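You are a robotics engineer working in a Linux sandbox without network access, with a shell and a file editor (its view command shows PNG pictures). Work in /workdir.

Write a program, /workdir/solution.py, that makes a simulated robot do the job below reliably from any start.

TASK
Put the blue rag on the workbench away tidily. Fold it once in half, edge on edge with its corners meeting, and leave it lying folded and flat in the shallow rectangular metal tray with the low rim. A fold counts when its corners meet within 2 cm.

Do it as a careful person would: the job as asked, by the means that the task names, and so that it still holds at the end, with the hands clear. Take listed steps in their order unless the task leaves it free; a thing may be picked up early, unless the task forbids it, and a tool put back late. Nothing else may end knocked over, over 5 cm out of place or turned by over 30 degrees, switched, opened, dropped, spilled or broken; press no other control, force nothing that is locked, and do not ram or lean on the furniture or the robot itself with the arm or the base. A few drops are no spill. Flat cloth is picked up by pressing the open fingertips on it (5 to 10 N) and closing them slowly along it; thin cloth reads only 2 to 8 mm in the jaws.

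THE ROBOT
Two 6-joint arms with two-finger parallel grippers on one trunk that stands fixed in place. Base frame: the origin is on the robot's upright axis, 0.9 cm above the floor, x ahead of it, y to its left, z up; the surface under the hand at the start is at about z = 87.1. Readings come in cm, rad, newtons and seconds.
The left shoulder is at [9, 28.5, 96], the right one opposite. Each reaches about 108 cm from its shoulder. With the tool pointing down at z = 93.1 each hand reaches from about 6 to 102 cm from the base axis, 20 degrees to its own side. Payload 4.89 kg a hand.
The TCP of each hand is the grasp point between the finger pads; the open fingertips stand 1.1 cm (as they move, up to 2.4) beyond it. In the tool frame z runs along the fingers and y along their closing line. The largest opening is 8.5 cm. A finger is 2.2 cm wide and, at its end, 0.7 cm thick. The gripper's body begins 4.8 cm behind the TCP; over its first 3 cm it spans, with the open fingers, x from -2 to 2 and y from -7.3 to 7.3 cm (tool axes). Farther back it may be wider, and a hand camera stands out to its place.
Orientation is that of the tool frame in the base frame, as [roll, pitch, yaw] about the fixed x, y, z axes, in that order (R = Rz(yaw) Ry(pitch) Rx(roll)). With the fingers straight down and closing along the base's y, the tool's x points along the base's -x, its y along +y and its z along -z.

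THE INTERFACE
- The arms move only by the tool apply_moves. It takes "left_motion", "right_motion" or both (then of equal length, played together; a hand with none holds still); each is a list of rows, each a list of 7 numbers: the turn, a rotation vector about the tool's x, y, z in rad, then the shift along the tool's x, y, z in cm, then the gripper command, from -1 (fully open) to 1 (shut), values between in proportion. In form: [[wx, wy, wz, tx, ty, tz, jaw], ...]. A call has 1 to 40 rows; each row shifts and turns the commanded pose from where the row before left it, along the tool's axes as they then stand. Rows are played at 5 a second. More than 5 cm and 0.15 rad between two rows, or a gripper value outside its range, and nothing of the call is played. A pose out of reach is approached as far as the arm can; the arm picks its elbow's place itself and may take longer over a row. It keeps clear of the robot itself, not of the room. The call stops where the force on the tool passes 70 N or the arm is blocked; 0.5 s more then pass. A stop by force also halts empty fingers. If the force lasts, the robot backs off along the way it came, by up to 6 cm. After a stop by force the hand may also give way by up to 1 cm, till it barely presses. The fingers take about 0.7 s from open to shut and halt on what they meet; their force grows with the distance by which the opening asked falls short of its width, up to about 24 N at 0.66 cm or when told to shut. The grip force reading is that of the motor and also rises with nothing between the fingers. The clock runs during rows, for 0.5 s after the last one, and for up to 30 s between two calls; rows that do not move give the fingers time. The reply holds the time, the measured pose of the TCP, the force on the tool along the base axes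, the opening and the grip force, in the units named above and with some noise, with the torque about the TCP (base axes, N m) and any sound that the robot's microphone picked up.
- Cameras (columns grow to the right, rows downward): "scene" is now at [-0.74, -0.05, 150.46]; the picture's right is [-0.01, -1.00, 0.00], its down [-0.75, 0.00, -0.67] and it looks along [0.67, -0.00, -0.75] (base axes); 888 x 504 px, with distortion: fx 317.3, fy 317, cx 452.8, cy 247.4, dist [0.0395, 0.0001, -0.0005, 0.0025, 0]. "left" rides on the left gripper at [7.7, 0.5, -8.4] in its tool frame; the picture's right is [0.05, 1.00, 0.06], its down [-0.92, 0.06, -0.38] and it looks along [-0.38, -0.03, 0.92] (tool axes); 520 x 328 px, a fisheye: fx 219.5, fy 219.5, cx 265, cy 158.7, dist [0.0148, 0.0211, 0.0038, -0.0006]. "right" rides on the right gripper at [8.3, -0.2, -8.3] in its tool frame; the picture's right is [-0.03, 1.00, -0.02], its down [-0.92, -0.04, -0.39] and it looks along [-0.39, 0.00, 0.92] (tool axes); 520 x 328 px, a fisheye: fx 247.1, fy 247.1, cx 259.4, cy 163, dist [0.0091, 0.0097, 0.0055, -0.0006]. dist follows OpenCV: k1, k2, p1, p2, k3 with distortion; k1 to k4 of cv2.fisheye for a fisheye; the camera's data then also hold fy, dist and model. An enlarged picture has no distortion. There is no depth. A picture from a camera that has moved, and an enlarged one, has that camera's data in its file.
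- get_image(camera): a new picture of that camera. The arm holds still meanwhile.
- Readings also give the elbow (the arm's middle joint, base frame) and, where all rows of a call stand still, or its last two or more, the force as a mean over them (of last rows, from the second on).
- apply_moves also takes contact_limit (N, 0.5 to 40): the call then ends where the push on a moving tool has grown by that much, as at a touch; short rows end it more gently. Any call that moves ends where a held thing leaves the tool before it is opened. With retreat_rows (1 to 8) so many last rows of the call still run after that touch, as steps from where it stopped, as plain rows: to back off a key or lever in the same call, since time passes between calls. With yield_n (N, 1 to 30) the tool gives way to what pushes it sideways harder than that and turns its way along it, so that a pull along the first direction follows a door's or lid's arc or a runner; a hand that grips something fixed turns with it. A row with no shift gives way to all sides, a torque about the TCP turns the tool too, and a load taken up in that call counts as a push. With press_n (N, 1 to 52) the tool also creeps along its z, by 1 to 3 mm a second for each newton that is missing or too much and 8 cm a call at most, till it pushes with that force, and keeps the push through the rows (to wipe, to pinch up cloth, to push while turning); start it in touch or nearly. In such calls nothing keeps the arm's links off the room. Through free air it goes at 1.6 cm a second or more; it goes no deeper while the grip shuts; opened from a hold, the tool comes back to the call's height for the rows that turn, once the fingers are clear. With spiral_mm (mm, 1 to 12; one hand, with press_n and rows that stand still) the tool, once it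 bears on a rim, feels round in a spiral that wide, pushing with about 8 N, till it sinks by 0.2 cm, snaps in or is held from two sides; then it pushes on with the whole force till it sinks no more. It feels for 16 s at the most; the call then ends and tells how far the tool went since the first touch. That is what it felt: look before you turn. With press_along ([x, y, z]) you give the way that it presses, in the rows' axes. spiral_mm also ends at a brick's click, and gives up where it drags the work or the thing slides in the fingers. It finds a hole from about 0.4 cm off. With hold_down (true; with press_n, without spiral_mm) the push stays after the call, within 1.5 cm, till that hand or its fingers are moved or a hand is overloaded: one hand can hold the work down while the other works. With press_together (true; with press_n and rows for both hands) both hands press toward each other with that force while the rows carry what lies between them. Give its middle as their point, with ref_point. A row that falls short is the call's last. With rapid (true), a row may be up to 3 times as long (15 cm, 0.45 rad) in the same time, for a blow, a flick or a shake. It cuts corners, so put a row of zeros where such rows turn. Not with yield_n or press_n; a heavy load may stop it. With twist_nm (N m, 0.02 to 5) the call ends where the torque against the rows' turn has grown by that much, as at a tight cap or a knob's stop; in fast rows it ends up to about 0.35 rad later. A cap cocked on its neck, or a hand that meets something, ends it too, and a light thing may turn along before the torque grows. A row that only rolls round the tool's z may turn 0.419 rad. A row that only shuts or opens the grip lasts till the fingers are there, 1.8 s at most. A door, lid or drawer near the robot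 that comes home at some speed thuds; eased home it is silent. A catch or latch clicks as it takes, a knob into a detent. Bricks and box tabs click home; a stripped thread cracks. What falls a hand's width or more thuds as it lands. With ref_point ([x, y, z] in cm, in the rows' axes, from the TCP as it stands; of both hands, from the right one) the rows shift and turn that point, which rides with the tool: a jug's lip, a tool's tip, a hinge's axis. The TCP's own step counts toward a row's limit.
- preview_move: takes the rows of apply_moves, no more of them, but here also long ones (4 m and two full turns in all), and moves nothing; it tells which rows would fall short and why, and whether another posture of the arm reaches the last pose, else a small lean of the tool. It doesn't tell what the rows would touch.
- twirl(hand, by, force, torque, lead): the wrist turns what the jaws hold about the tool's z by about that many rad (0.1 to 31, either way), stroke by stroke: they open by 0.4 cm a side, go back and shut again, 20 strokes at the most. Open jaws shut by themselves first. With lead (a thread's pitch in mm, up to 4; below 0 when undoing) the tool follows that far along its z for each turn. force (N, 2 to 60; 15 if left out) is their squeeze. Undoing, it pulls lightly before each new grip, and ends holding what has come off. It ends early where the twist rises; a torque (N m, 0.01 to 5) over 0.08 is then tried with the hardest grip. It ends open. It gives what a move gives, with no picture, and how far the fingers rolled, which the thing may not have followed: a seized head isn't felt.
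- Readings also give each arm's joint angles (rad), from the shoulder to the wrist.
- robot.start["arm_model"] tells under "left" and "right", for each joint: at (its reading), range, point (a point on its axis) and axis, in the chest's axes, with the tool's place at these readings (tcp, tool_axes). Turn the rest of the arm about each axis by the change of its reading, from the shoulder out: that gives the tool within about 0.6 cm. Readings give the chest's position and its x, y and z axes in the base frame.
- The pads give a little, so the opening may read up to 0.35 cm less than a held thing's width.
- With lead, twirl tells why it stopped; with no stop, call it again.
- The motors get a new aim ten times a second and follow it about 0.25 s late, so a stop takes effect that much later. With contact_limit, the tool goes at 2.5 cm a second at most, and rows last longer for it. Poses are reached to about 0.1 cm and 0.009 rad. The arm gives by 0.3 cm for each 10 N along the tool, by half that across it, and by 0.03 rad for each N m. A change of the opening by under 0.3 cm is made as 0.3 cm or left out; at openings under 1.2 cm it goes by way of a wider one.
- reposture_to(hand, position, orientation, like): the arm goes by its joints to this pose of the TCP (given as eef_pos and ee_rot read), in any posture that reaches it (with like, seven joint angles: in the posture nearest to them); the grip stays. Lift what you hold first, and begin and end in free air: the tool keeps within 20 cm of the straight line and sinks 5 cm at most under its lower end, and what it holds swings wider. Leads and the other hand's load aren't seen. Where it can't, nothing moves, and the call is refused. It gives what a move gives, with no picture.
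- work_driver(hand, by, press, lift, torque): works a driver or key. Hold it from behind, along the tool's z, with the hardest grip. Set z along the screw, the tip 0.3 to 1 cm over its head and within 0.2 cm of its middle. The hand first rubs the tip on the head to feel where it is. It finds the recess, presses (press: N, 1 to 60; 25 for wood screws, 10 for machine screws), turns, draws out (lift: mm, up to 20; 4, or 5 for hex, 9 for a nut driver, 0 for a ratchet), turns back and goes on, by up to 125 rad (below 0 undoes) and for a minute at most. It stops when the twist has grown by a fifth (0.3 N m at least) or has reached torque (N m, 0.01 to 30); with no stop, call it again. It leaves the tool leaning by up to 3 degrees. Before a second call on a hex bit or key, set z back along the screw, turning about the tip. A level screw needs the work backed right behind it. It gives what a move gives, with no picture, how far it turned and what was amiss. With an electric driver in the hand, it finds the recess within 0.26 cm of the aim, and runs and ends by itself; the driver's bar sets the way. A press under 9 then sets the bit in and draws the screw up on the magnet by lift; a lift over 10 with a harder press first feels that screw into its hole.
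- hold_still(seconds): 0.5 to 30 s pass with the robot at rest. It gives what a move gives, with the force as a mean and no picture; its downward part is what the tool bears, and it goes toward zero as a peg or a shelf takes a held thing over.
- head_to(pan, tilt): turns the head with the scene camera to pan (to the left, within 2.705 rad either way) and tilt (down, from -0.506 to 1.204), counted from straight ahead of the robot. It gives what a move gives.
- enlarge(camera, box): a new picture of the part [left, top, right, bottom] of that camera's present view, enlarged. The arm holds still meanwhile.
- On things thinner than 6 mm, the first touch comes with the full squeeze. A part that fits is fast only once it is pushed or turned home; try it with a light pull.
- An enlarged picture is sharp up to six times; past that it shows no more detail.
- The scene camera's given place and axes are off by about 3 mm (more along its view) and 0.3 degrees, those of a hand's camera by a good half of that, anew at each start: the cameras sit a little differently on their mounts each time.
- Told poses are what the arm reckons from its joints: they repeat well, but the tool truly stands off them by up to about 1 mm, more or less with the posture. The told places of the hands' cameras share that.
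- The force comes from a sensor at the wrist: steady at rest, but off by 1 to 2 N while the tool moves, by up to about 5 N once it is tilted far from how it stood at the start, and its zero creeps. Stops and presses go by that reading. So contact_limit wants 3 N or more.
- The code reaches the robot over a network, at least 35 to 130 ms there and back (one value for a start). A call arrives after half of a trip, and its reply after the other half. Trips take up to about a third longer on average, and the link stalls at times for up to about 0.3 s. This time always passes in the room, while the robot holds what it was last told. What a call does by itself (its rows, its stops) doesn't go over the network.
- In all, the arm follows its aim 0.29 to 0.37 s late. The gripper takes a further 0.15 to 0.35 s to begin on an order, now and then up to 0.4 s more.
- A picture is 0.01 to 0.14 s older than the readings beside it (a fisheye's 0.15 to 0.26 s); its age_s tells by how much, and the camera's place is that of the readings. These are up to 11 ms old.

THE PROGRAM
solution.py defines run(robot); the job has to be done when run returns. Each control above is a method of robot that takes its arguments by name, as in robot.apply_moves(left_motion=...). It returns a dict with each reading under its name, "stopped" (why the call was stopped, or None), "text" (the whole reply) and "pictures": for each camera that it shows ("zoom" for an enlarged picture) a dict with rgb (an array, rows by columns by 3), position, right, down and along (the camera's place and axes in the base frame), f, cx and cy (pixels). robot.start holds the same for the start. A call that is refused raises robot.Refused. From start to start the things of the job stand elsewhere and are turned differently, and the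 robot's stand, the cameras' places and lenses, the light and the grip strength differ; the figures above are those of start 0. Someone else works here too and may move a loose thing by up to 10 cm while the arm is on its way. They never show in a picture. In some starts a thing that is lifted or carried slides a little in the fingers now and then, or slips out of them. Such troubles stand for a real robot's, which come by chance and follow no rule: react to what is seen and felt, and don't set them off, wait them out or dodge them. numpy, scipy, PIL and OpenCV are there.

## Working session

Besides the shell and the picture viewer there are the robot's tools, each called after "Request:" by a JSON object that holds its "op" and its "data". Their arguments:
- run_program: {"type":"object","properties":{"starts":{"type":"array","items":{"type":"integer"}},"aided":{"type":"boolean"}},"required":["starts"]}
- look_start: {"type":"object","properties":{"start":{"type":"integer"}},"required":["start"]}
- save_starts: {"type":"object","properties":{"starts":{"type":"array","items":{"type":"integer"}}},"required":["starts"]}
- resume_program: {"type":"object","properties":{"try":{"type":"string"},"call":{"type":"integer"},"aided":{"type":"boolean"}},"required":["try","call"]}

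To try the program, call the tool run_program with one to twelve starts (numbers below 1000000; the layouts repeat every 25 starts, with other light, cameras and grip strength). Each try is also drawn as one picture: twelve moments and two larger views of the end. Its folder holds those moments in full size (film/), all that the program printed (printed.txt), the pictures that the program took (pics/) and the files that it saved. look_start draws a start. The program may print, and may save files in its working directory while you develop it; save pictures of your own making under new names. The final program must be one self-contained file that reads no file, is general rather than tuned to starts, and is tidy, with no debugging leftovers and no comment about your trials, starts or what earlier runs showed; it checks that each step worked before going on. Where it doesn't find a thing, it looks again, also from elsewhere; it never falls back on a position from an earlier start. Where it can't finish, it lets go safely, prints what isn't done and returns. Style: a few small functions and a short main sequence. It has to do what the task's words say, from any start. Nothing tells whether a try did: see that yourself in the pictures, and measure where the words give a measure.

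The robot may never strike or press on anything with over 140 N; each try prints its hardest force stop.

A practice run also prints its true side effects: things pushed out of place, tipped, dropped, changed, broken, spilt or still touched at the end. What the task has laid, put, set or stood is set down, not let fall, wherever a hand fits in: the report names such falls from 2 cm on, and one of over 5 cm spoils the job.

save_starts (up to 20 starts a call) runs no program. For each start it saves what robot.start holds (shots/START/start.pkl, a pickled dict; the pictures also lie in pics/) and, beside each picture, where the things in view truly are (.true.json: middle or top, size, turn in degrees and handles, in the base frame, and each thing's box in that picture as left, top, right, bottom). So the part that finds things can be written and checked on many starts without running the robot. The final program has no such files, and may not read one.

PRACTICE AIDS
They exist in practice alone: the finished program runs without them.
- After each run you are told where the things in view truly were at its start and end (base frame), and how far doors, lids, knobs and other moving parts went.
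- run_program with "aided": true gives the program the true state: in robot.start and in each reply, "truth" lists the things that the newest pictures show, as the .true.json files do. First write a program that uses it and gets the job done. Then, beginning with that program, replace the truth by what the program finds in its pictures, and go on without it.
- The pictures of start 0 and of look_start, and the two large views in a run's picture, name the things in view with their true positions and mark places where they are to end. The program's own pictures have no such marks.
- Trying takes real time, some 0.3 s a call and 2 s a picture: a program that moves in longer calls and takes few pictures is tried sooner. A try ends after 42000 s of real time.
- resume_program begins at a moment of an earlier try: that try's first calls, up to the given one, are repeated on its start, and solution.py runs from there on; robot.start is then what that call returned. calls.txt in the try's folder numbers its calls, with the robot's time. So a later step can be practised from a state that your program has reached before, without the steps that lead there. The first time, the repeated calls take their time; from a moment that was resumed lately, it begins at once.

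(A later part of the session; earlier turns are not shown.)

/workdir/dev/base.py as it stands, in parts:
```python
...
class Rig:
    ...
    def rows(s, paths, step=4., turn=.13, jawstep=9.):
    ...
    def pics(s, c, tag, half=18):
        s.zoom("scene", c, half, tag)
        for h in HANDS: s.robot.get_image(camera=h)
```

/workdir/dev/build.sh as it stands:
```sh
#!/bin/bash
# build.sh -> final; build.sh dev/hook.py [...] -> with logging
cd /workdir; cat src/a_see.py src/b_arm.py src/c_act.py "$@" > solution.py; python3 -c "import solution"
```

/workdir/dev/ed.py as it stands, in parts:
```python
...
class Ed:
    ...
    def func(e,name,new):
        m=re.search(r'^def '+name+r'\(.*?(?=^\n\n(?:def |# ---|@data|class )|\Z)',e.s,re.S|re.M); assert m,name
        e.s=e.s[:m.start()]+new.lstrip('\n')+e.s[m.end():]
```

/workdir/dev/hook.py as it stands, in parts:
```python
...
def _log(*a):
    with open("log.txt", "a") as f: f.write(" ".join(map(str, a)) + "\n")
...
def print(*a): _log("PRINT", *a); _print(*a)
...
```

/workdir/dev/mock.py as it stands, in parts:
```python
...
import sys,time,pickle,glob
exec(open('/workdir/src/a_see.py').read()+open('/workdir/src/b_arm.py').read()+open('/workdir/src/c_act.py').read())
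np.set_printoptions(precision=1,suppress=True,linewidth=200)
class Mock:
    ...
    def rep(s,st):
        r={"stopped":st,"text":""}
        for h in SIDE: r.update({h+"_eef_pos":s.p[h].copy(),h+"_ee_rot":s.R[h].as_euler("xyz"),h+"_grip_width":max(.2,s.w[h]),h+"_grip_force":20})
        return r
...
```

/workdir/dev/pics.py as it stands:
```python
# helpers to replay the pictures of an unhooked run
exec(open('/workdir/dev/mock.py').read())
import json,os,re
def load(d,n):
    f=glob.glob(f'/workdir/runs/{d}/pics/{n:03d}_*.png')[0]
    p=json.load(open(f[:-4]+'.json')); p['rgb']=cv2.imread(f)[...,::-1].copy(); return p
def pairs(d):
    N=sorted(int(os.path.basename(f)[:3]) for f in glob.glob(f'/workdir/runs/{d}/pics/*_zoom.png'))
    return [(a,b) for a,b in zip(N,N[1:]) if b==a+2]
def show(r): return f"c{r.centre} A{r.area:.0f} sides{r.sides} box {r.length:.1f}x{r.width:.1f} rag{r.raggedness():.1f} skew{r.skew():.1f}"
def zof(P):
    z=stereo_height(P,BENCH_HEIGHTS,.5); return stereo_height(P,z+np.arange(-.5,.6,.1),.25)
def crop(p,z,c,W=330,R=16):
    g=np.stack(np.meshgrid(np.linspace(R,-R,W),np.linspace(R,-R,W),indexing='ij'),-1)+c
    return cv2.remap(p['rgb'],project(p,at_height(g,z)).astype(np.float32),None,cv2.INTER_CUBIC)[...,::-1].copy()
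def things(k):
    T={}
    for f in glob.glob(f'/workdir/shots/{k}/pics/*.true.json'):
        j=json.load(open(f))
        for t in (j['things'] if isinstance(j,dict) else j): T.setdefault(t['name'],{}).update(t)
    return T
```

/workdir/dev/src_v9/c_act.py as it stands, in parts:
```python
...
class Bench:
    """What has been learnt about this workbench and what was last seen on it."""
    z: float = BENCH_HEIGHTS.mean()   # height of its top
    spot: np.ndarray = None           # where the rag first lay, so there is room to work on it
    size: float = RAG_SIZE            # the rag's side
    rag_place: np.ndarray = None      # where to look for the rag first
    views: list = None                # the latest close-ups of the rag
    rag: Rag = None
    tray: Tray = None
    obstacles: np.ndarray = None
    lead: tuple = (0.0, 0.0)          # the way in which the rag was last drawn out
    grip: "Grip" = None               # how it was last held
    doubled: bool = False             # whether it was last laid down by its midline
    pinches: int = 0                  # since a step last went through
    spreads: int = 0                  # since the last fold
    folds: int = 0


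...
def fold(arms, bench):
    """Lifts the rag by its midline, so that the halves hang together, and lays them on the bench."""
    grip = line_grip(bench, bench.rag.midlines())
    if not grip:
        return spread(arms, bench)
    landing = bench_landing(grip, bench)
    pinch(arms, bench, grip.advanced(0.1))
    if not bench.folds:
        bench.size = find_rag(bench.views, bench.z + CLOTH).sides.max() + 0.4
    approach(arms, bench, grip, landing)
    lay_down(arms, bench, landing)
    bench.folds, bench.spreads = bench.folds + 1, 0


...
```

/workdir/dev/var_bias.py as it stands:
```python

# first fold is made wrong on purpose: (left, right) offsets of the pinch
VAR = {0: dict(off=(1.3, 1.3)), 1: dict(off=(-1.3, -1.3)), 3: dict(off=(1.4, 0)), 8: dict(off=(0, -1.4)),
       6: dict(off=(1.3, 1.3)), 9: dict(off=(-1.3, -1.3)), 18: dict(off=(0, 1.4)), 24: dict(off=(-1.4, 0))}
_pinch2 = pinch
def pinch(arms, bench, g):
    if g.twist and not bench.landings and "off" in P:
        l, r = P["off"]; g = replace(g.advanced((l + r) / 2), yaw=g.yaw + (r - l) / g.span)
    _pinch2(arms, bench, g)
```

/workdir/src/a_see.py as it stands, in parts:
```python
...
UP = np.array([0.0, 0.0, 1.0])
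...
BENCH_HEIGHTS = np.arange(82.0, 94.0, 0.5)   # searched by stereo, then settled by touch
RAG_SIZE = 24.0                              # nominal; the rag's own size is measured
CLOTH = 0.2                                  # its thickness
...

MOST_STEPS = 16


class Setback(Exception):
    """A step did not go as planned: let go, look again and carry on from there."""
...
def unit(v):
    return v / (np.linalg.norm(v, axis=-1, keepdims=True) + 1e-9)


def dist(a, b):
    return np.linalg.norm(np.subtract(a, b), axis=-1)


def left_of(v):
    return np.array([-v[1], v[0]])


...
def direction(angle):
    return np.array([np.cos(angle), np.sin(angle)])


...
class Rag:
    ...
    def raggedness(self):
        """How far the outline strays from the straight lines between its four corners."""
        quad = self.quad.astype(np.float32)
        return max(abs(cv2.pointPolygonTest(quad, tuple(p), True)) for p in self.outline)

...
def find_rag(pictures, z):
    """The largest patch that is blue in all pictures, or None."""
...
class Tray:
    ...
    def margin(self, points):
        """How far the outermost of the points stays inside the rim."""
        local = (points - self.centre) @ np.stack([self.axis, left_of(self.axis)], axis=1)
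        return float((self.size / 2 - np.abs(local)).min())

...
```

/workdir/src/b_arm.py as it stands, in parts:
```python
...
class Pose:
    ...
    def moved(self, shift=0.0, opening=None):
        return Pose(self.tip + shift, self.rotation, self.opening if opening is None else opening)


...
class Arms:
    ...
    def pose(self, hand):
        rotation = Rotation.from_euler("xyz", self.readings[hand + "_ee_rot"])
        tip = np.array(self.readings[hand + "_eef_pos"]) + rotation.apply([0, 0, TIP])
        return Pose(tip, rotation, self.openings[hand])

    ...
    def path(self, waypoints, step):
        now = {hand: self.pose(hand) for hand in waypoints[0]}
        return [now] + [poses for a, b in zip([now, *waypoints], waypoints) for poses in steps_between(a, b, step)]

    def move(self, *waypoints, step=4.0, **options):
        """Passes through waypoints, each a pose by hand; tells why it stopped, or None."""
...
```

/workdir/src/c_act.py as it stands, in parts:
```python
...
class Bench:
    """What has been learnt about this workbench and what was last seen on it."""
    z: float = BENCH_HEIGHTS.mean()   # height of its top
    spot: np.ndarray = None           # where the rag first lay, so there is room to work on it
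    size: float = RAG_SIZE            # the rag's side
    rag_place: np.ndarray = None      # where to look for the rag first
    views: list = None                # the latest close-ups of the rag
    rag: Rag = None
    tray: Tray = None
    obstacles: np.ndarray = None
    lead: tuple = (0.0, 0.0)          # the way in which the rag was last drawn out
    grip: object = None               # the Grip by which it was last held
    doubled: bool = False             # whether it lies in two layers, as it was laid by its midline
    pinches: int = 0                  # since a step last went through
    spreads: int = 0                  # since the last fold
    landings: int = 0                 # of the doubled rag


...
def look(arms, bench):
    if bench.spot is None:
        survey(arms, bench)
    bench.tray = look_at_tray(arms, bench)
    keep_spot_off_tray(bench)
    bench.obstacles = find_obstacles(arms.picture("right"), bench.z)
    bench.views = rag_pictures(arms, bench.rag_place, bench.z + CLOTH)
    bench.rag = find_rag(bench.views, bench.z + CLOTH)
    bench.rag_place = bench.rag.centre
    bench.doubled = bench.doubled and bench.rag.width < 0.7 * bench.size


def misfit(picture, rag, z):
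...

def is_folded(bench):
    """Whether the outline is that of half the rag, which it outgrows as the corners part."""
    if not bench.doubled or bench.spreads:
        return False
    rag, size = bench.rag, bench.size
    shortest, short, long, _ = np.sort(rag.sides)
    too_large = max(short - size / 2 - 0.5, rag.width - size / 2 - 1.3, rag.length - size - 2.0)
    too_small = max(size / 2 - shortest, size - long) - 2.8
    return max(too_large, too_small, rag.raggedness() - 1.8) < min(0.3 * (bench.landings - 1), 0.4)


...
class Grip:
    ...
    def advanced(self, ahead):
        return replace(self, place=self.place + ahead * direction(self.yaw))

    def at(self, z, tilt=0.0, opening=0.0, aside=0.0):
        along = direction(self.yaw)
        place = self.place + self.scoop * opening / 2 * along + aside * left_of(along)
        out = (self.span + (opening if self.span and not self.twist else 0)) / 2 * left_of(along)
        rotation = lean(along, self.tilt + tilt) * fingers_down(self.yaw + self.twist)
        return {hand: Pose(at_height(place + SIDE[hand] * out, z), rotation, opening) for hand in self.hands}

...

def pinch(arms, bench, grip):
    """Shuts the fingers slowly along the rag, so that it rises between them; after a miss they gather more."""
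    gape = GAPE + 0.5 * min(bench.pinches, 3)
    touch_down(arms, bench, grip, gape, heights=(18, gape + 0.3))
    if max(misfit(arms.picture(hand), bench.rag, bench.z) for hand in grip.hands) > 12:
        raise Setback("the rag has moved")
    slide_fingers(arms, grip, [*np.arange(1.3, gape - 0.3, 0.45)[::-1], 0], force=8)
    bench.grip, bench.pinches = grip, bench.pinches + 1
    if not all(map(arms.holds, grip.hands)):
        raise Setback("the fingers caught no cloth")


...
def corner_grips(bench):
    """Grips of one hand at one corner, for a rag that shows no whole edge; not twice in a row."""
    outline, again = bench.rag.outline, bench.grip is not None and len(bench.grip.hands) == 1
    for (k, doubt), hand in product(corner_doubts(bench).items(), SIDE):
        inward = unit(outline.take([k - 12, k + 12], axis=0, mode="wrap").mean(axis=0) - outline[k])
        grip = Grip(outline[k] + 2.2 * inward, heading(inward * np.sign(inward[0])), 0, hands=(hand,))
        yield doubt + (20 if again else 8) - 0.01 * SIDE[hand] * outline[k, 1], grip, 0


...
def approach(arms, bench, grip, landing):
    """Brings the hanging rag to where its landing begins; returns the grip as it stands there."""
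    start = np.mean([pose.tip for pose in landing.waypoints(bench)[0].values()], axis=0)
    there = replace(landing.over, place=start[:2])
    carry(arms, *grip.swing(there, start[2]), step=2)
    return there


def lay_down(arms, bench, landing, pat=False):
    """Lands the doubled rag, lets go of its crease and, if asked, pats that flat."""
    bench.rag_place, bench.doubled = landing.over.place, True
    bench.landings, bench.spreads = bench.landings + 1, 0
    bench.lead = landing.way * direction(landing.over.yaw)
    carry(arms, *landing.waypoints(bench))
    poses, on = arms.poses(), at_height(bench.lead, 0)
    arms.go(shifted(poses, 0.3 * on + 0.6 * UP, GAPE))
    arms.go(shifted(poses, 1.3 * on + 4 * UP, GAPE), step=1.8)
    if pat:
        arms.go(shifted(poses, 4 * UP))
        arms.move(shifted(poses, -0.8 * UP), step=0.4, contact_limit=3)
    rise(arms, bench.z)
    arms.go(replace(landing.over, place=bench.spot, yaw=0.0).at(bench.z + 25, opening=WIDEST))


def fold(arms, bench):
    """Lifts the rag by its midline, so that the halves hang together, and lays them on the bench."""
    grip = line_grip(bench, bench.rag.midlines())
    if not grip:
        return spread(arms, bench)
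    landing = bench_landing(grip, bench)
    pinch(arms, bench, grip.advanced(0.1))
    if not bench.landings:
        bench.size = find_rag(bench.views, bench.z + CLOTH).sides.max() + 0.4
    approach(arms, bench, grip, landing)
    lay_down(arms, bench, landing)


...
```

```bash
cd /workdir; cp -r src dev/src_v10; ls runs | grep -c ^028; for d in runs/029_*; do echo "${d: -3}"; grep -E "^look c|^STAT|^PRINT S|^SPREAD|^FOLD|^PUT" $d/log.txt | awk '/^look/{l=$0} /^STAT/{if(p!="SPREAD")print "  ",l,$0} /^PRINT/{print "  ",$0} /^SPREAD|^FOLD|^PUT/{p=$0}' | sed -E 's/look c\[[^]]*\] //; s/ang\[[^]]*\] open False//; s/margin.*size/size/' | tr -s ' '; done; N=8 W=190 python3 dev/seq2.py 029_start301 029_start318 029_start324
```

```text
0
300
 A286 sides[12.6 22.9 12.3 23.6] box 24.2x12.7 rag0.6 skew0.0 folded False size 23.8 STAT L [2.5 0.1 2.5] R [3. 0.1 3. ] h1.6
 A265 sides[11.5 22.5 11.4 23.8] box 24.2x11.7 rag0.4 skew0.8 folded True size 23.8 STAT L [-0.2 0.6 0.7] R [-0.8 -0.2 0.8] h1.7
 A279 sides[23.7 11.7 23.9 11.3] box 24.5x12.2 rag0.7 skew0.6 folded True size 23.8 STAT L [0.2 0.4 0.5] R [-0.4 -0.2 0.5] h1.1
301
 A294 sides[12.2 22.8 12.1 23.9] box 24.3x13.2 rag0.8 skew0.6 folded True size 23.8 STAT L [-2.8 0. 2.8] R [-2. -0.1 2. ] h2.1
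 A308 sides[23.5 12.5 23.9 12.6] box 24.6x13.7 rag1.0 skew0.1 folded False size 23.8 STAT L [-3.2 0.3 3.2] R [-1.6 0.2 1.6] h1.5
 A270 sides[11.7 21. 11.4 24.1] box 24.5x12.4 rag0.9 skew1.2 folded True size 23.8 STAT L [-0.4 0.3 0.5] R [-0.3 -0.3 0.5] h1.5
 A278 sides[24.2 11.4 21.7 11.3] box 24.7x12.7 rag1.1 skew1.5 folded True size 23.8 STAT L [-0.2 0.2 0.3] R [-0. -0.4 0.5] h1.3
303
 A277 sides[11.5 21.6 11.8 23. ] box 25.3x12.0 rag1.8 skew1.0 folded True size 24.1 STAT L [ 2.3 -1.9 3. ] R [-0.7 -2. 2.1] h2.2
 A291 sides[23.6 11.4 23.5 12.5] box 25.9x12.7 rag1.9 skew1.7 folded True size 24.1 STAT L [ 2.4 -2. 3.1] R [-0.4 -1.9 1.9] h1.1
306
 A307 sides[13.4 23.3 12.7 23.6] box 24.1x13.5 rag0.5 skew0.5 folded False size 24.0 STAT L [3.2 0.1 3.2] R [4.1 0.1 4.1] h2.2
 A271 sides[11.8 22.8 11. 23.1] box 23.9x12.1 rag0.9 skew0.1 folded True size 24.0 STAT L [ 0.3 -0.3 0.5] R [ 0.8 -0.1 0.8] h3.0
 A283 sides[12. 23.3 10.8 23.7] box 24.6x12.7 rag0.8 skew0.5 folded True size 24.0 STAT L [ 0.2 -0.5 0.5] R [ 0.6 -0.1 0.6] h2.4
308
 A275 sides[11.7 23.3 10.9 23.2] box 24.5x12.3 rag0.9 skew0.0 folded True size 23.9 STAT L [-0.8 -1.2 1.4] R [-2. -1.1 2.3] h2.3
 A294 sides[23.6 12.4 23.6 11.7] box 25.0x13.0 rag1.2 skew0.2 folded True size 23.9 STAT L [-0.1 -1.4 1.4] R [-2. -1.4 2.5] h1.2
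309
 A303 sides[12.7 23.7 12.4 23.5] box 24.7x13.6 rag0.9 skew0.4 folded False size 24.1 STAT L [-2.8 -0.4 2.8] R [-3. -0.4 3. ] h1.2
 A261 sides[11.1 23.3 11. 23.3] box 24.2x11.9 rag0.8 skew0.7 folded True size 24.1 STAT L [ 0.1 -0. 0.4] R [-0.1 0.8 0.8] h1.0
 A275 sides[11.5 23.9 11.3 23.4] box 24.8x12.4 rag0.6 skew1.0 folded True size 24.1 STAT L [-0.4 0.2 0.6] R [-0.1 0.9 0.9] h1.3
316
 A268 sides[11.4 23.7 11.5 22.6] box 24.2x12.1 rag0.6 skew1.3 folded True size 23.4 STAT L [ 0.5 -0.8 0.9] R [ 0.1 -0.3 0.4] h1.9
 A279 sides[11.5 23.8 11.6 23.2] box 24.8x12.4 rag0.7 skew1.4 folded True size 23.4 STAT L [ 0.4 -0.8 0.9] R [ 0. -0.3 0.3] h0.9
317
 A264 sides[11.1 23.9 11.3 23.9] box 24.8x11.5 rag0.5 skew1.3 folded True size 23.7 STAT L [ 1. -0.2 1.1] R [ 0.4 -1.1 1.2] h1.0
 A270 sides[11.2 23.6 11.6 23.9] box 24.9x12.0 rag0.5 skew1.4 folded True size 23.7 STAT L [ 0.6 -0.2 0.7] R [ 0.3 -1. 1.1] h0.4
318
 A294 sides[13.6 23.8 11.6 23.6] box 25.2x13.7 rag1.4 skew0.4 folded False size 24.2 STAT L [0.3 1.7 1.7] R [4. 1.7 4.3] h1.0
 A266 sides[11.5 23.7 11.2 23.2] box 24.7x11.9 rag0.5 skew1.4 folded True size 24.2 STAT L [ 0.6 -0.5 1.3] R [ 0.2 -0.5 0.6] h1.3
 A279 sides[11.6 23.1 11.5 23.6] box 25.1x12.4 rag0.7 skew2.2 folded True size 24.2 STAT L [ 0.3 -0.3 1.3] R [ 0.1 -0.7 0.7] h1.4
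321
 A276 sides[11.6 23.4 11.5 23.6] box 24.5x12.6 rag1.0 skew1.3 folded True size 24.0 STAT L [-0.4 0. 0.4] R [-0.4 0. 0.4] h1.8
 A291 sides[24.1 11.7 24.2 12.1] box 25.0x13.0 rag1.0 skew1.2 folded True size 24.0 STAT L [-0.3 -0. 0.3] R [0. 0. 0.1] h1.2
324
 A292 sides[11.3 23.1 13.1 23. ] box 25.1x13.2 rag1.5 skew1.8 folded False size 23.8 STAT L [-3.1 1.8 3.6] R [0.7 1.7 1.8] h1.1
```

View /workdir/dev/s.png

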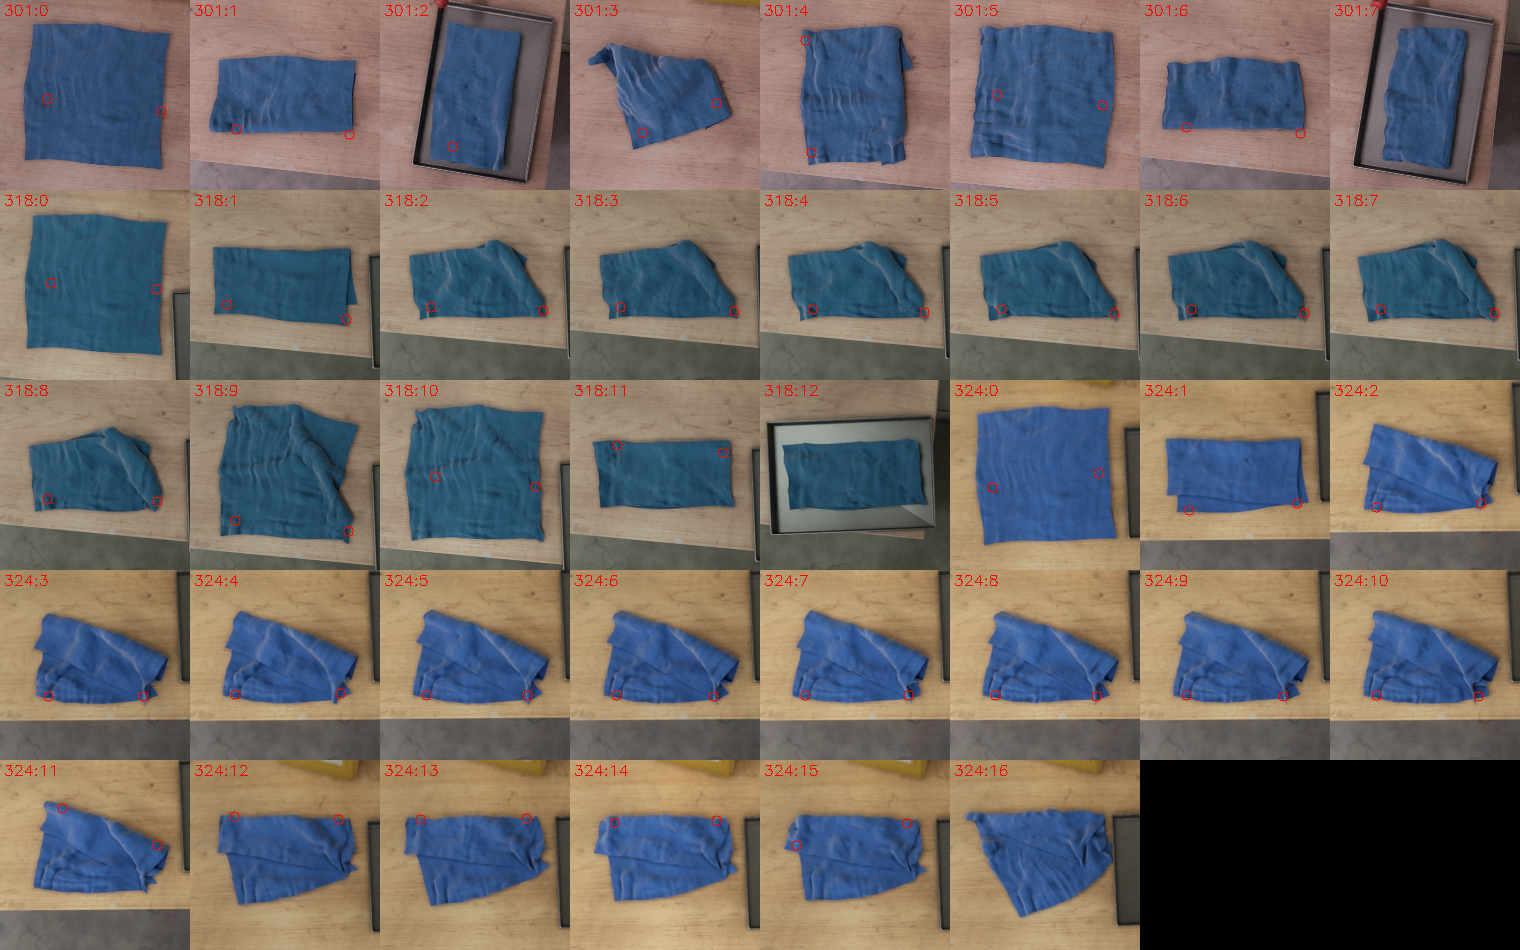

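```bash
cd /workdir; cat > dev/t14.py <<'EOF'
# collects (open look, folded look, true corners) from hooked runs
exec(open('/workdir/dev/pics.py').read())
out=[]
for f in sorted(glob.glob('runs/0[12][0-9]_*/looks.pkl')):
    d=f.split('/')[1]
    if int(d[:3])<18: continue
    L=pickle.load(open(f,'rb')); op=None; prev=None; stage=0
    for k,(P,near,z,tr) in enumerate(L):
        if not tr or k==0: continue
        if k+1<len(L) and L[k+1][3] and np.abs(np.array(eval(L[k+1][3]))-eval(tr)).max()<.25: continue
        C=np.array(eval(tr)); s=dist(C,np.roll(C,-1,0)); r=find_rag(P,z)
        if r is None: continue
        if s.min()>20 and r.area>490: op=(k,); stage=0; continue
        stage+=1; g=min(s[::2],s[1::2],key=sum)
        if op and stage<=2 and g.max()<6 and max(s[::2].min(),s[1::2].min())>19:
            tray=r.centre[1]<-12
            if stage==2 and not tray: continue
            out.append((d,op[0],k,z,tray,C))
pickle.dump(out,open('dev/folds.pkl','wb')); print(len(out),sum(o[4] for o in out))
EOF
python3 dev/t14.py; cat > dev/t15.py <<'EOF'
exec(open('/workdir/dev/pics.py').read())
D=pickle.load(open('dev/folds.pkl','rb')); rows=[]; last=None
for d,k0,k,z,tray,C in D:
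    if d!=last: L=pickle.load(open(f'runs/{d}/looks.pkl','rb')); last=d
    o=find_rag(L[k0][0],z); r=find_rag(L[k][0],z); s=dist(C,np.roll(C,-1,0))
    if s[::2].sum()>s[1::2].sum(): C=np.roll(C,1,0)
    u=unit((C[:2].mean(0)-C[2:].mean(0))[:2]); v=left_of(u); v*=np.sign((r.centre-C.mean(0)[:2])@v)
    e=np.array([C[0]-C[1],C[3]-C[2]])
    rows.append(dict(d=d,k=k,z=z,tray=tray,C=C,u=u,v=v,gap=np.linalg.norm(e,axis=1),along=e[:,:2]@v,shear=e[:,:2]@u,osides=o.sides,oarea=o.area,obox=(o.width,o.length),
        sides=r.sides,quad=r.quad,outline=r.outline,area=r.area,box=(r.width,r.length),rag=r.raggedness(),singles=[find_rag([p],z).outline for p in L[k][0]],cams=[p['position'] for p in L[k][0]]))
pickle.dump(rows,open('dev/foldrows.pkl','wb'))
g=np.array([r['gap'].max() for r in rows]); print(np.histogram(g,[0,.5,1,1.5,2,2.5,3,4,6]))
EOF
python3 dev/t15.py
```

```text
152 66
(array([12, 63, 46, 10,  8,  3,  6,  4]), array([0. , 0.5, 1. , 1.5, 2. , 2.5, 3. , 4. , 6. ]))
```

```bash
cd /workdir; cat > dev/t16.py <<'EOF'
exec(open('/workdir/dev/pics.py').read())
R=pickle.load(open('dev/foldrows.pkl','rb')); np.set_printoptions(precision=2)
g=np.array([r['gap'].max() for r in R]); tray=np.array([r['tray'] for r in R])*1.
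al=np.array([abs(r['along']).max() for r in R]); sh=np.array([abs(r['shear']).mean() for r in R])
def ends(r,o=None):
    o=r['outline'] if o is None else o; rect=cv2.minAreaRect(o.astype(np.float32)); u=direction(np.radians(rect[2]+(0 if rect[1][0]>rect[1][1] else 90))); a=o@u; b=o@left_of(u)
    return [np.ptp(b[m]) for m in (a<a.min()+4,a>a.max()-4)]
F=dict(short=[np.sort(r['sides'])[1] for r in R],shortest=[np.sort(r['sides'])[0] for r in R],endw=[max(ends(r)) for r in R],width=[r['box'][0] for r in R],length=[r['box'][1] for r in R],
 longest=[r['sides'].max() for r in R],long=[np.sort(r['sides'])[2] for r in R],rag=[r['rag'] for r in R],area=[r['area']/24 for r in R],omax=[r['osides'].max() for r in R],omean=[r['osides'].mean() for r in R],oarea=[r['oarea']**.5 for r in R],obox=[np.mean(r['obox']) for r in R],tray=tray)
F={k:np.array(v) for k,v in F.items()}
from itertools import combinations
for name,y in (('along',al),('shear',sh),('gap',g)):
    for n in (3,4):
        res=[]
        for c in combinations(F,n):
            A=np.c_[np.ones(len(y)),np.array([F[k] for k in c]).T]; w=np.linalg.lstsq(A,y,rcond=None)[0]; res.append((round((A@w-y).std(),2),c,w))
        for r in sorted(res,key=lambda r:r[0])[:2]: print(name,round(y.std(),2),*r)
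size=F['omax']+.4
cur=np.max([F['short']-size/2-.5,F['width']-size/2-1.3,F['length']-size-2,F['rag']-1.8,size/2-F['shortest']-2.8,size-F['long']-2.8],0)-.3*tray
def roc(s,t): print('  good rejected',np.sort(g[(s>t)&(g<2)]),'bad accepted',np.sort(g[(s<=t)&(g>=2)]))
roc(cur,0)
EOF
python3 dev/t16.py
```

```text
along 0.88 0.55 ('short', 'shortest', 'omax') [-1.71  1.58 -0.02 -0.67]
along 0.88 0.55 ('short', 'endw', 'omax') [-1.62  1.46  0.12 -0.68]
along 0.88 0.53 ('short', 'width', 'area', 'omax') [ 3.49  1.56 -0.79  0.84 -0.88]
along 0.88 0.53 ('short', 'width', 'area', 'omean') [-0.58  1.55 -0.8   0.89 -0.74]
shear 0.4 0.28 ('short', 'width', 'rag') [ 0.67  0.45 -0.5   1.05]
shear 0.4 0.28 ('width', 'length', 'rag') [-6.82 -0.23  0.39  0.76]
shear 0.4 0.25 ('short', 'width', 'length', 'rag') [-7.25  0.41 -0.55  0.37  0.87]
shear 0.4 0.26 ('short', 'endw', 'length', 'rag') [-9.13  0.74 -0.78  0.4   0.72]
gap 0.88 0.56 ('short', 'rag', 'omax') [ 7.21  1.38  0.61 -0.97]
gap 0.88 0.56 ('short', 'rag', 'omean') [ 2.87  1.42  0.62 -0.81]
gap 0.88 0.55 ('short', 'width', 'rag', 'omax') [ 7.31  1.66 -0.41  0.83 -0.9 ]
gap 0.88 0.55 ('short', 'width', 'rag', 'omean') [ 3.01  1.67 -0.37  0.83 -0.75]
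  good rejected [] bad accepted [2.07 2.15 2.19 2.33 2.41 2.47 2.48 2.65 2.8  2.98 3.08 5.94]
```

```bash
cd /workdir; cat >> dev/t16.py <<'EOF'
print('---')
for i in np.argsort(-g)[:31]:
    r=R[i]; print(r['d'][:3],r['d'][9:],'T' if r['tray'] else 'b','g%.1f'%g[i],np.round(r['along'],1),'sh%.1f'%sh[i],'| s%.1f w%.1f l%.1f r%.1f'%(F['short'][i]-size[i]/2,F['width'][i]-size[i]/2,F['length'][i]-size[i],F['rag'][i]),'cur %.1f'%cur[i])
for nm,sz in (('own',size),('blend',(size+24)/2),('nominal',24+0*size)):
    s=F['short']-sz/2-.2*tray; l=F['length']-sz-.4*tray
    for en,e in (('lin',1.5*s+.7*F['rag']),('lin2',1.5*s+.5*F['rag']+.4*l),('hyp',np.hypot(np.maximum(0,2*s+1.2),np.maximum(0,l)))):
        print(nm,en,[(round(t,2),int(((e>t)&(g<2)).sum()),int(((e<=t)&(g>=2)).sum())) for t in map(float,np.sort(e[g<2])[[-1,-2,-3,-5,-8]])])
EOF
python3 dev/t16.py | sed -n '/---/,$p'
```

```text
---
024 225 T g5.9 [-4.7 -1.5] sh2.2 | s0.7 w0.9 l1.9 r0.8 cur -0.1
029 318 b g4.3 [-4.  -0.3] sh1.7 | s1.5 w1.5 l1.0 r1.4 cur 1.0
018 125 T g4.1 [3.9 1.6] sh1.3 | s1.3 w1.5 l0.9 r1.1 cur 0.5
029 306 b g4.1 [-4.1 -3.2] sh0.1 | s1.5 w1.5 l0.2 r0.5 cur 1.0
022 177 T g3.7 [ 3.  -0.1] sh2.0 | s0.3 w1.3 l2.4 r2.2 cur 0.1
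029 324 b g3.6 [-0.7  3.1] sh1.8 | s1.3 w1.3 l1.3 r1.5 cur 0.8
029 301 T g3.2 [1.6 3.1] sh0.3 | s0.7 w1.7 l0.7 r1.0 cur 0.1
029 303 T g3.1 [ 0.5 -2.3] sh1.9 | s0.4 w0.6 l1.8 r1.9 cur -0.2
029 309 b g3.0 [3.  2.8] sh0.4 | s0.7 w1.5 l0.6 r0.9 cur 0.2
029 300 b g3.0 [-3.  -2.5] sh0.1 | s0.7 w0.8 l0.5 r0.6 cur 0.2
029 303 b g3.0 [ 0.7 -2.3] sh2.0 | s-0.2 w-0.1 l1.3 r1.8 cur -0.0
029 301 b g2.8 [2.  2.8] sh0.1 | s0.2 w1.3 l0.5 r0.8 cur -0.0
024 233 b g2.6 [1.  2.6] sh0.3 | s0.1 w0.9 l0.1 r0.7 cur -0.4
029 308 T g2.5 [2.  0.2] sh1.4 | s0.5 w1.0 l1.1 r1.2 cur -0.3
023 209 b g2.5 [-2.4 -0.7] sh0.6 | s0.8 w0.9 l0.6 r0.8 cur 0.3
024 236 T g2.5 [-0.1  1.8] sh1.2 | s-0.5 w0.3 l1.7 r1.2 cur -0.6
018 126 T g2.4 [1.  2.4] sh0.2 | s0.2 w1.2 l0.8 r1.0 cur -0.4
029 308 b g2.3 [2.  0.8] sh1.2 | s-0.3 w0.3 l0.6 r0.9 cur -0.8
024 230 b g2.2 [-1.9  1.7] sh0.6 | s0.5 w1.0 l0.9 r1.0 cur -0.0
019 153 T g2.1 [2.  1.4] sh0.9 | s0.4 w1.4 l1.2 r0.8 cur -0.2
024 225 b g2.1 [-0.2  0. ] sh0.9 | s-0.3 w0.6 l0.8 r1.0 cur -0.7
024 226 T g1.9 [-1.6 -0.6] sh0.6 | s0.3 w1.4 l1.5 r1.2 cur -0.2
019 154 T g1.9 [1.8 0.9] sh0.5 | s0.1 w1.1 l0.9 r0.9 cur -0.5
024 225 T g1.9 [-1.6 -1. ] sh0.5 | s0.4 w1.0 l0.8 r0.8 cur -0.4
018 131 T g1.9 [0.4 1.9] sh0.2 | s0.2 w1.2 l0.4 r1.0 cur -0.4
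025 250 b g1.9 [ 0.  -0.3] sh0.5 | s-0.4 w0.3 l0.2 r1.0 cur -0.8
025 250 T g1.8 [-0.1  0.1] sh0.6 | s-0.6 w0.3 l1.1 r0.8 cur -1.2
018 133 T g1.8 [1.7 1.5] sh0.5 | s0.5 w1.5 l1.0 r0.9 cur -0.1
025 258 b g1.7 [-0.5  0.9] sh1.3 | s-0.5 w0.3 l0.4 r0.9 cur -0.9
019 161 T g1.7 [1.5 1.7] sh0.3 | s-0.4 w0.9 l0.4 r0.9 cur -0.7
023 206 T g1.6 [-0.2 -1.3] sh0.9 | s-0.5 w-0.1 l1.1 r0.9 cur -1.2
own lin [(1.06, 0, 8), (1.04, 1, 8), (0.98, 2, 8), (0.78, 4, 5), (0.66, 7, 4)]
own lin2 [(1.2, 0, 8), (1.08, 1, 7), (1.07, 2, 7), (0.91, 4, 5), (0.81, 7, 5)]
own hyp [(1.83, 0, 8), (1.81, 1, 7), (1.79, 2, 7), (1.61, 4, 6), (1.36, 7, 4)]
blend lin [(0.99, 0, 9), (0.79, 1, 5), (0.77, 2, 5), (0.66, 4, 4), (0.51, 7, 4)]
blend lin2 [(1.01, 0, 7), (0.84, 1, 6), (0.75, 2, 5), (0.57, 4, 4), (0.54, 7, 4)]
blend hyp [(1.75, 0, 8), (1.46, 1, 5), (1.4, 2, 5), (1.29, 4, 5), (1.2, 7, 4)]
nominal lin [(0.95, 0, 8), (0.81, 1, 8), (0.62, 2, 4), (0.58, 4, 4), (0.39, 7, 4)]
nominal lin2 [(0.94, 0, 8), (0.87, 1, 8), (0.56, 2, 5), (0.45, 4, 5), (0.38, 7, 4)]
nominal hyp [(1.68, 0, 9), (1.43, 1, 7), (1.29, 2, 5), (1.25, 4, 5), (1.11, 7, 4)]
```

```bash
cd /workdir; python3 - <<'EOF'
import sys; sys.path.insert(0,'dev'); from ed import Ed
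with Ed('src/a_see.py') as e:
    e.rep("MOST_STEPS = 16\n","MOST_GAP = 2.0                               # between corners that count as meeting\nMOST_STEPS = 16\n")
with Ed('src/c_act.py') as e:
    e.rep('''    pinches: int = 0 ''','''    stuck: bool = False               # whether the last spread left it as far from open as it was
    pinches: int = 0 ''')
    e.rep('''    landings: int = 0                 # of the doubled rag
''','''    folds: int = 0
''')
    e.rep('''    bench.rag = find_rag(bench.views, bench.z + CLOTH)
    bench.rag_place = bench.rag.centre
    bench.doubled = bench.doubled and bench.rag.width < 0.7 * bench.size
''','''    rag = find_rag(bench.views, bench.z + CLOTH)
    bench.doubled = bench.doubled and rag.width < 0.7 * bench.size
    bench.stuck = bench.spreads > 0 and rag.area < min(1.12 * bench.rag.area, 0.7 * bench.size ** 2)
    bench.rag, bench.rag_place = rag, rag.centre
''')
    e.func('is_folded','''
def corner_gap(bench):
    """About how far the corners are apart: as they part, the outline outgrows half the rag."""
    patted = bench.tray.margin(bench.rag.centre) > 0
    rag, size = bench.rag, bench.size + 0.4 * patted
    across, along = 2 * np.sort(rag.sides)[1] + 1.2 - size, rag.length - size
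    return 1.25 * np.hypot(max(across, 0), max(along, 0))


def is_folded(bench):
    """Whether the rag lies as a neat half, with its corners together."""
    if not bench.doubled or bench.spreads:
        return False
    rag, size = bench.rag, bench.size
    shortest, _, long, _ = np.sort(rag.sides)
    return (corner_gap(bench) < MOST_GAP and rag.raggedness() < 1.8
            and size / 2 - 2.8 < shortest and rag.width < size / 2 + 1.6 and long > size - 3.3)
''')
    e.rep("    bench.landings, bench.spreads = bench.landings + 1, 0\n","")
    e.rep('''    if not bench.landings:
        bench.size = find_rag(bench.views, bench.z + CLOTH).sides.max() + 0.4
    approach(arms, bench, grip, landing)
    lay_down(arms, bench, landing)
''','''    if not bench.folds:
        bench.size = np.mean([find_rag(bench.views, bench.z + CLOTH).sides.max() + 0.4, RAG_SIZE])
    bench.folds, bench.spreads = bench.folds + 1, 0
    approach(arms, bench, grip, landing)
    lay_down(arms, bench, landing)
''')
    e.rep('''    """Grips of one hand at one corner, for a rag that shows no whole edge; not twice in a row."""
    outline, again = bench.rag.outline, bench.grip is not None and len(bench.grip.hands) == 1
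''','''    """Grips of one hand at one corner, for a rag that no edge opens; not twice in a row."""
    outline, again = bench.rag.outline, bench.grip is not None and len(bench.grip.hands) == 1
    handicap = 20 if again else -4 if bench.stuck else 8
''')
    e.rep("doubt + (20 if again else 8) - 0.01","doubt + handicap - 0.01")
    e.rep('''    pinch(arms, bench, grip)
    if way:
''','''    if bench.doubled and not bench.spreads:   # hems that part at one end only are taken there alone
        depths = {hand: pose.tip[:2] @ bench.lead for hand, pose in grip.at(0).items()}
        grip.hands = tuple(hand for hand in grip.hands if depths[hand] < min(depths.values()) + 0.7)
    pinch(arms, bench, grip)
    if len(grip.hands) == 2:
''')
with Ed('src/a_see.py') as e:
    e.rep("# nominal; the rag's own size is measured","# nominal; weighed against what is measured")
EOF
sed -i 's/bench.landings/bench.folds/' dev/var_bias.py
python3 - <<'EOF'
exec(open('/workdir/dev/pics.py').read())
from types import SimpleNamespace as S
R=pickle.load(open('dev/foldrows.pkl','rb')); out=[]
for r in R:
    b=Bench(size=(r['osides'].max()+24.4)/2,doubled=True,tray=S(margin=lambda p:r['tray']-.5),rag=S(sides=r['sides'],width=r['box'][0],length=r['box'][1],centre=0,raggedness=lambda:r['rag']))
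    out.append((r['gap'].max(),corner_gap(b),is_folded(b),r['tray'],int(r['d'][:3])))
o=np.array(out); print('good rejected',o[(o[:,0]<2)&(o[:,2]==0)].tolist() and o[(o[:,0]<2)&(o[:,2]==0)]); print('bad accepted',o[(o[:,0]>=2)&(o[:,2]==1)]); n=o[(o[:,0]<2)&(o[:,1]>1.4)]; print(n[np.argsort(n[:,1])].T)
EOF
OMP_NUM_THREADS=1 OPENBLAS_NUM_THREADS=1 python3 dev/dry.py 2>&1 | sed -E 's/\[.*\]//' | awk '{print $1,$3,$5,($0~/ ok /?"ok":$0)}' | tr '\n' ';'
```

```text
good rejected [[ 1.8  2.2  0.   1.  18. ]]
bad accepted [[ 2.4  1.6  1.   1.  18. ]
 [ 2.1  0.5  1.   0.  24. ]
 [ 2.6  1.5  1.   0.  24. ]
 [ 2.5  1.2  1.   1.  24. ]
 [ 3.   1.9  1.   0.  29. ]
 [ 2.3  1.   1.   0.  29. ]]
[[ 0.5  1.3  1.4  1.3  1.4  1.9  1.   1.4  1.4  1.9  1.8]
 [ 1.5  1.5  1.5  1.5  1.5  1.6  1.6  1.6  1.7  1.8  2.2]
 [ 1.   1.   1.   1.   1.   1.   1.   1.   1.   1.   0. ]
 [ 0.   1.   0.   0.   1.   1.   0.   1.   1.   1.   1. ]
 [29.  22.  19.  19.  24.  24.  18.  26.  19.  24.  18. ]]
0 0.48 1 ok;1 0.34 1 ok;2 14.46 0 ok;3 0.11 1 ok;4 5.87 0 ok;5 15.05 0 ok;6 0.19 1 ok;7 11.17 0 ok;8 0.51 1 ok;9 0.46 1 ok;10 3.96 0 ok;11 0.44 1 ok;12 5.66 0 ok;13 11.38 0 ok;14 11.26 0 ok;15 0.56 1 ok;16 1.10 0 ok;17 1.73 0 ok;18 0.31 1 ok;19 6.34 0 ok;20 0.28 1 ok;21 0.91 0 ok;22 2.73 0 ok;23 9.15 0 ok;24 0.77 0 ok;
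```

```bash
cd /workdir; cat > dev/var_bias.py <<'EOF'

# first fold is made wrong on purpose: (left, right) offsets of the pinch; or a slip is simulated
VAR = {1: dict(off=(-1.3, -1.3)), 3: dict(off=(1.4, 0)), 8: dict(off=(0, -1.7)), 15: dict(off=(0.9, -0.9)),
       18: dict(off=(0, 1.4)), 24: dict(off=(-1.4, 0)),
       0: dict(slip=("fold", "left")), 9: dict(slip=("put_in_tray", "left")), 11: dict(slip=("fold", "right")), 20: dict(slip=("put_in_tray", "right"))}
_pinch2, _carry, _done = pinch, carry, set()
def pinch(arms, bench, g):
    if g.twist and not bench.folds and "off" in P:
        l, r = P["off"]; g = replace(g.advanced((l + r) / 2), yaw=g.yaw + (r - l) / g.span)
    _pinch2(arms, bench, g)
def carry(arms, *w, **k):
    import inspect
    _carry(arms, *w, **k)
    if P.get("slip") and "slip" not in _done and P["slip"][0] in [f.function for f in inspect.stack()]:
        _done.add("slip"); h = P["slip"][1]; _log("PRINT simulated slip")
        arms.move({h: arms.pose(h).moved(UP, 2)}); arms.move({h: arms.pose(h).moved(UP, 0)}); raise Setback("slip")
EOF
dev/build.sh dev/hook.py dev/var_bias.py && echo built
```

```text
built
```

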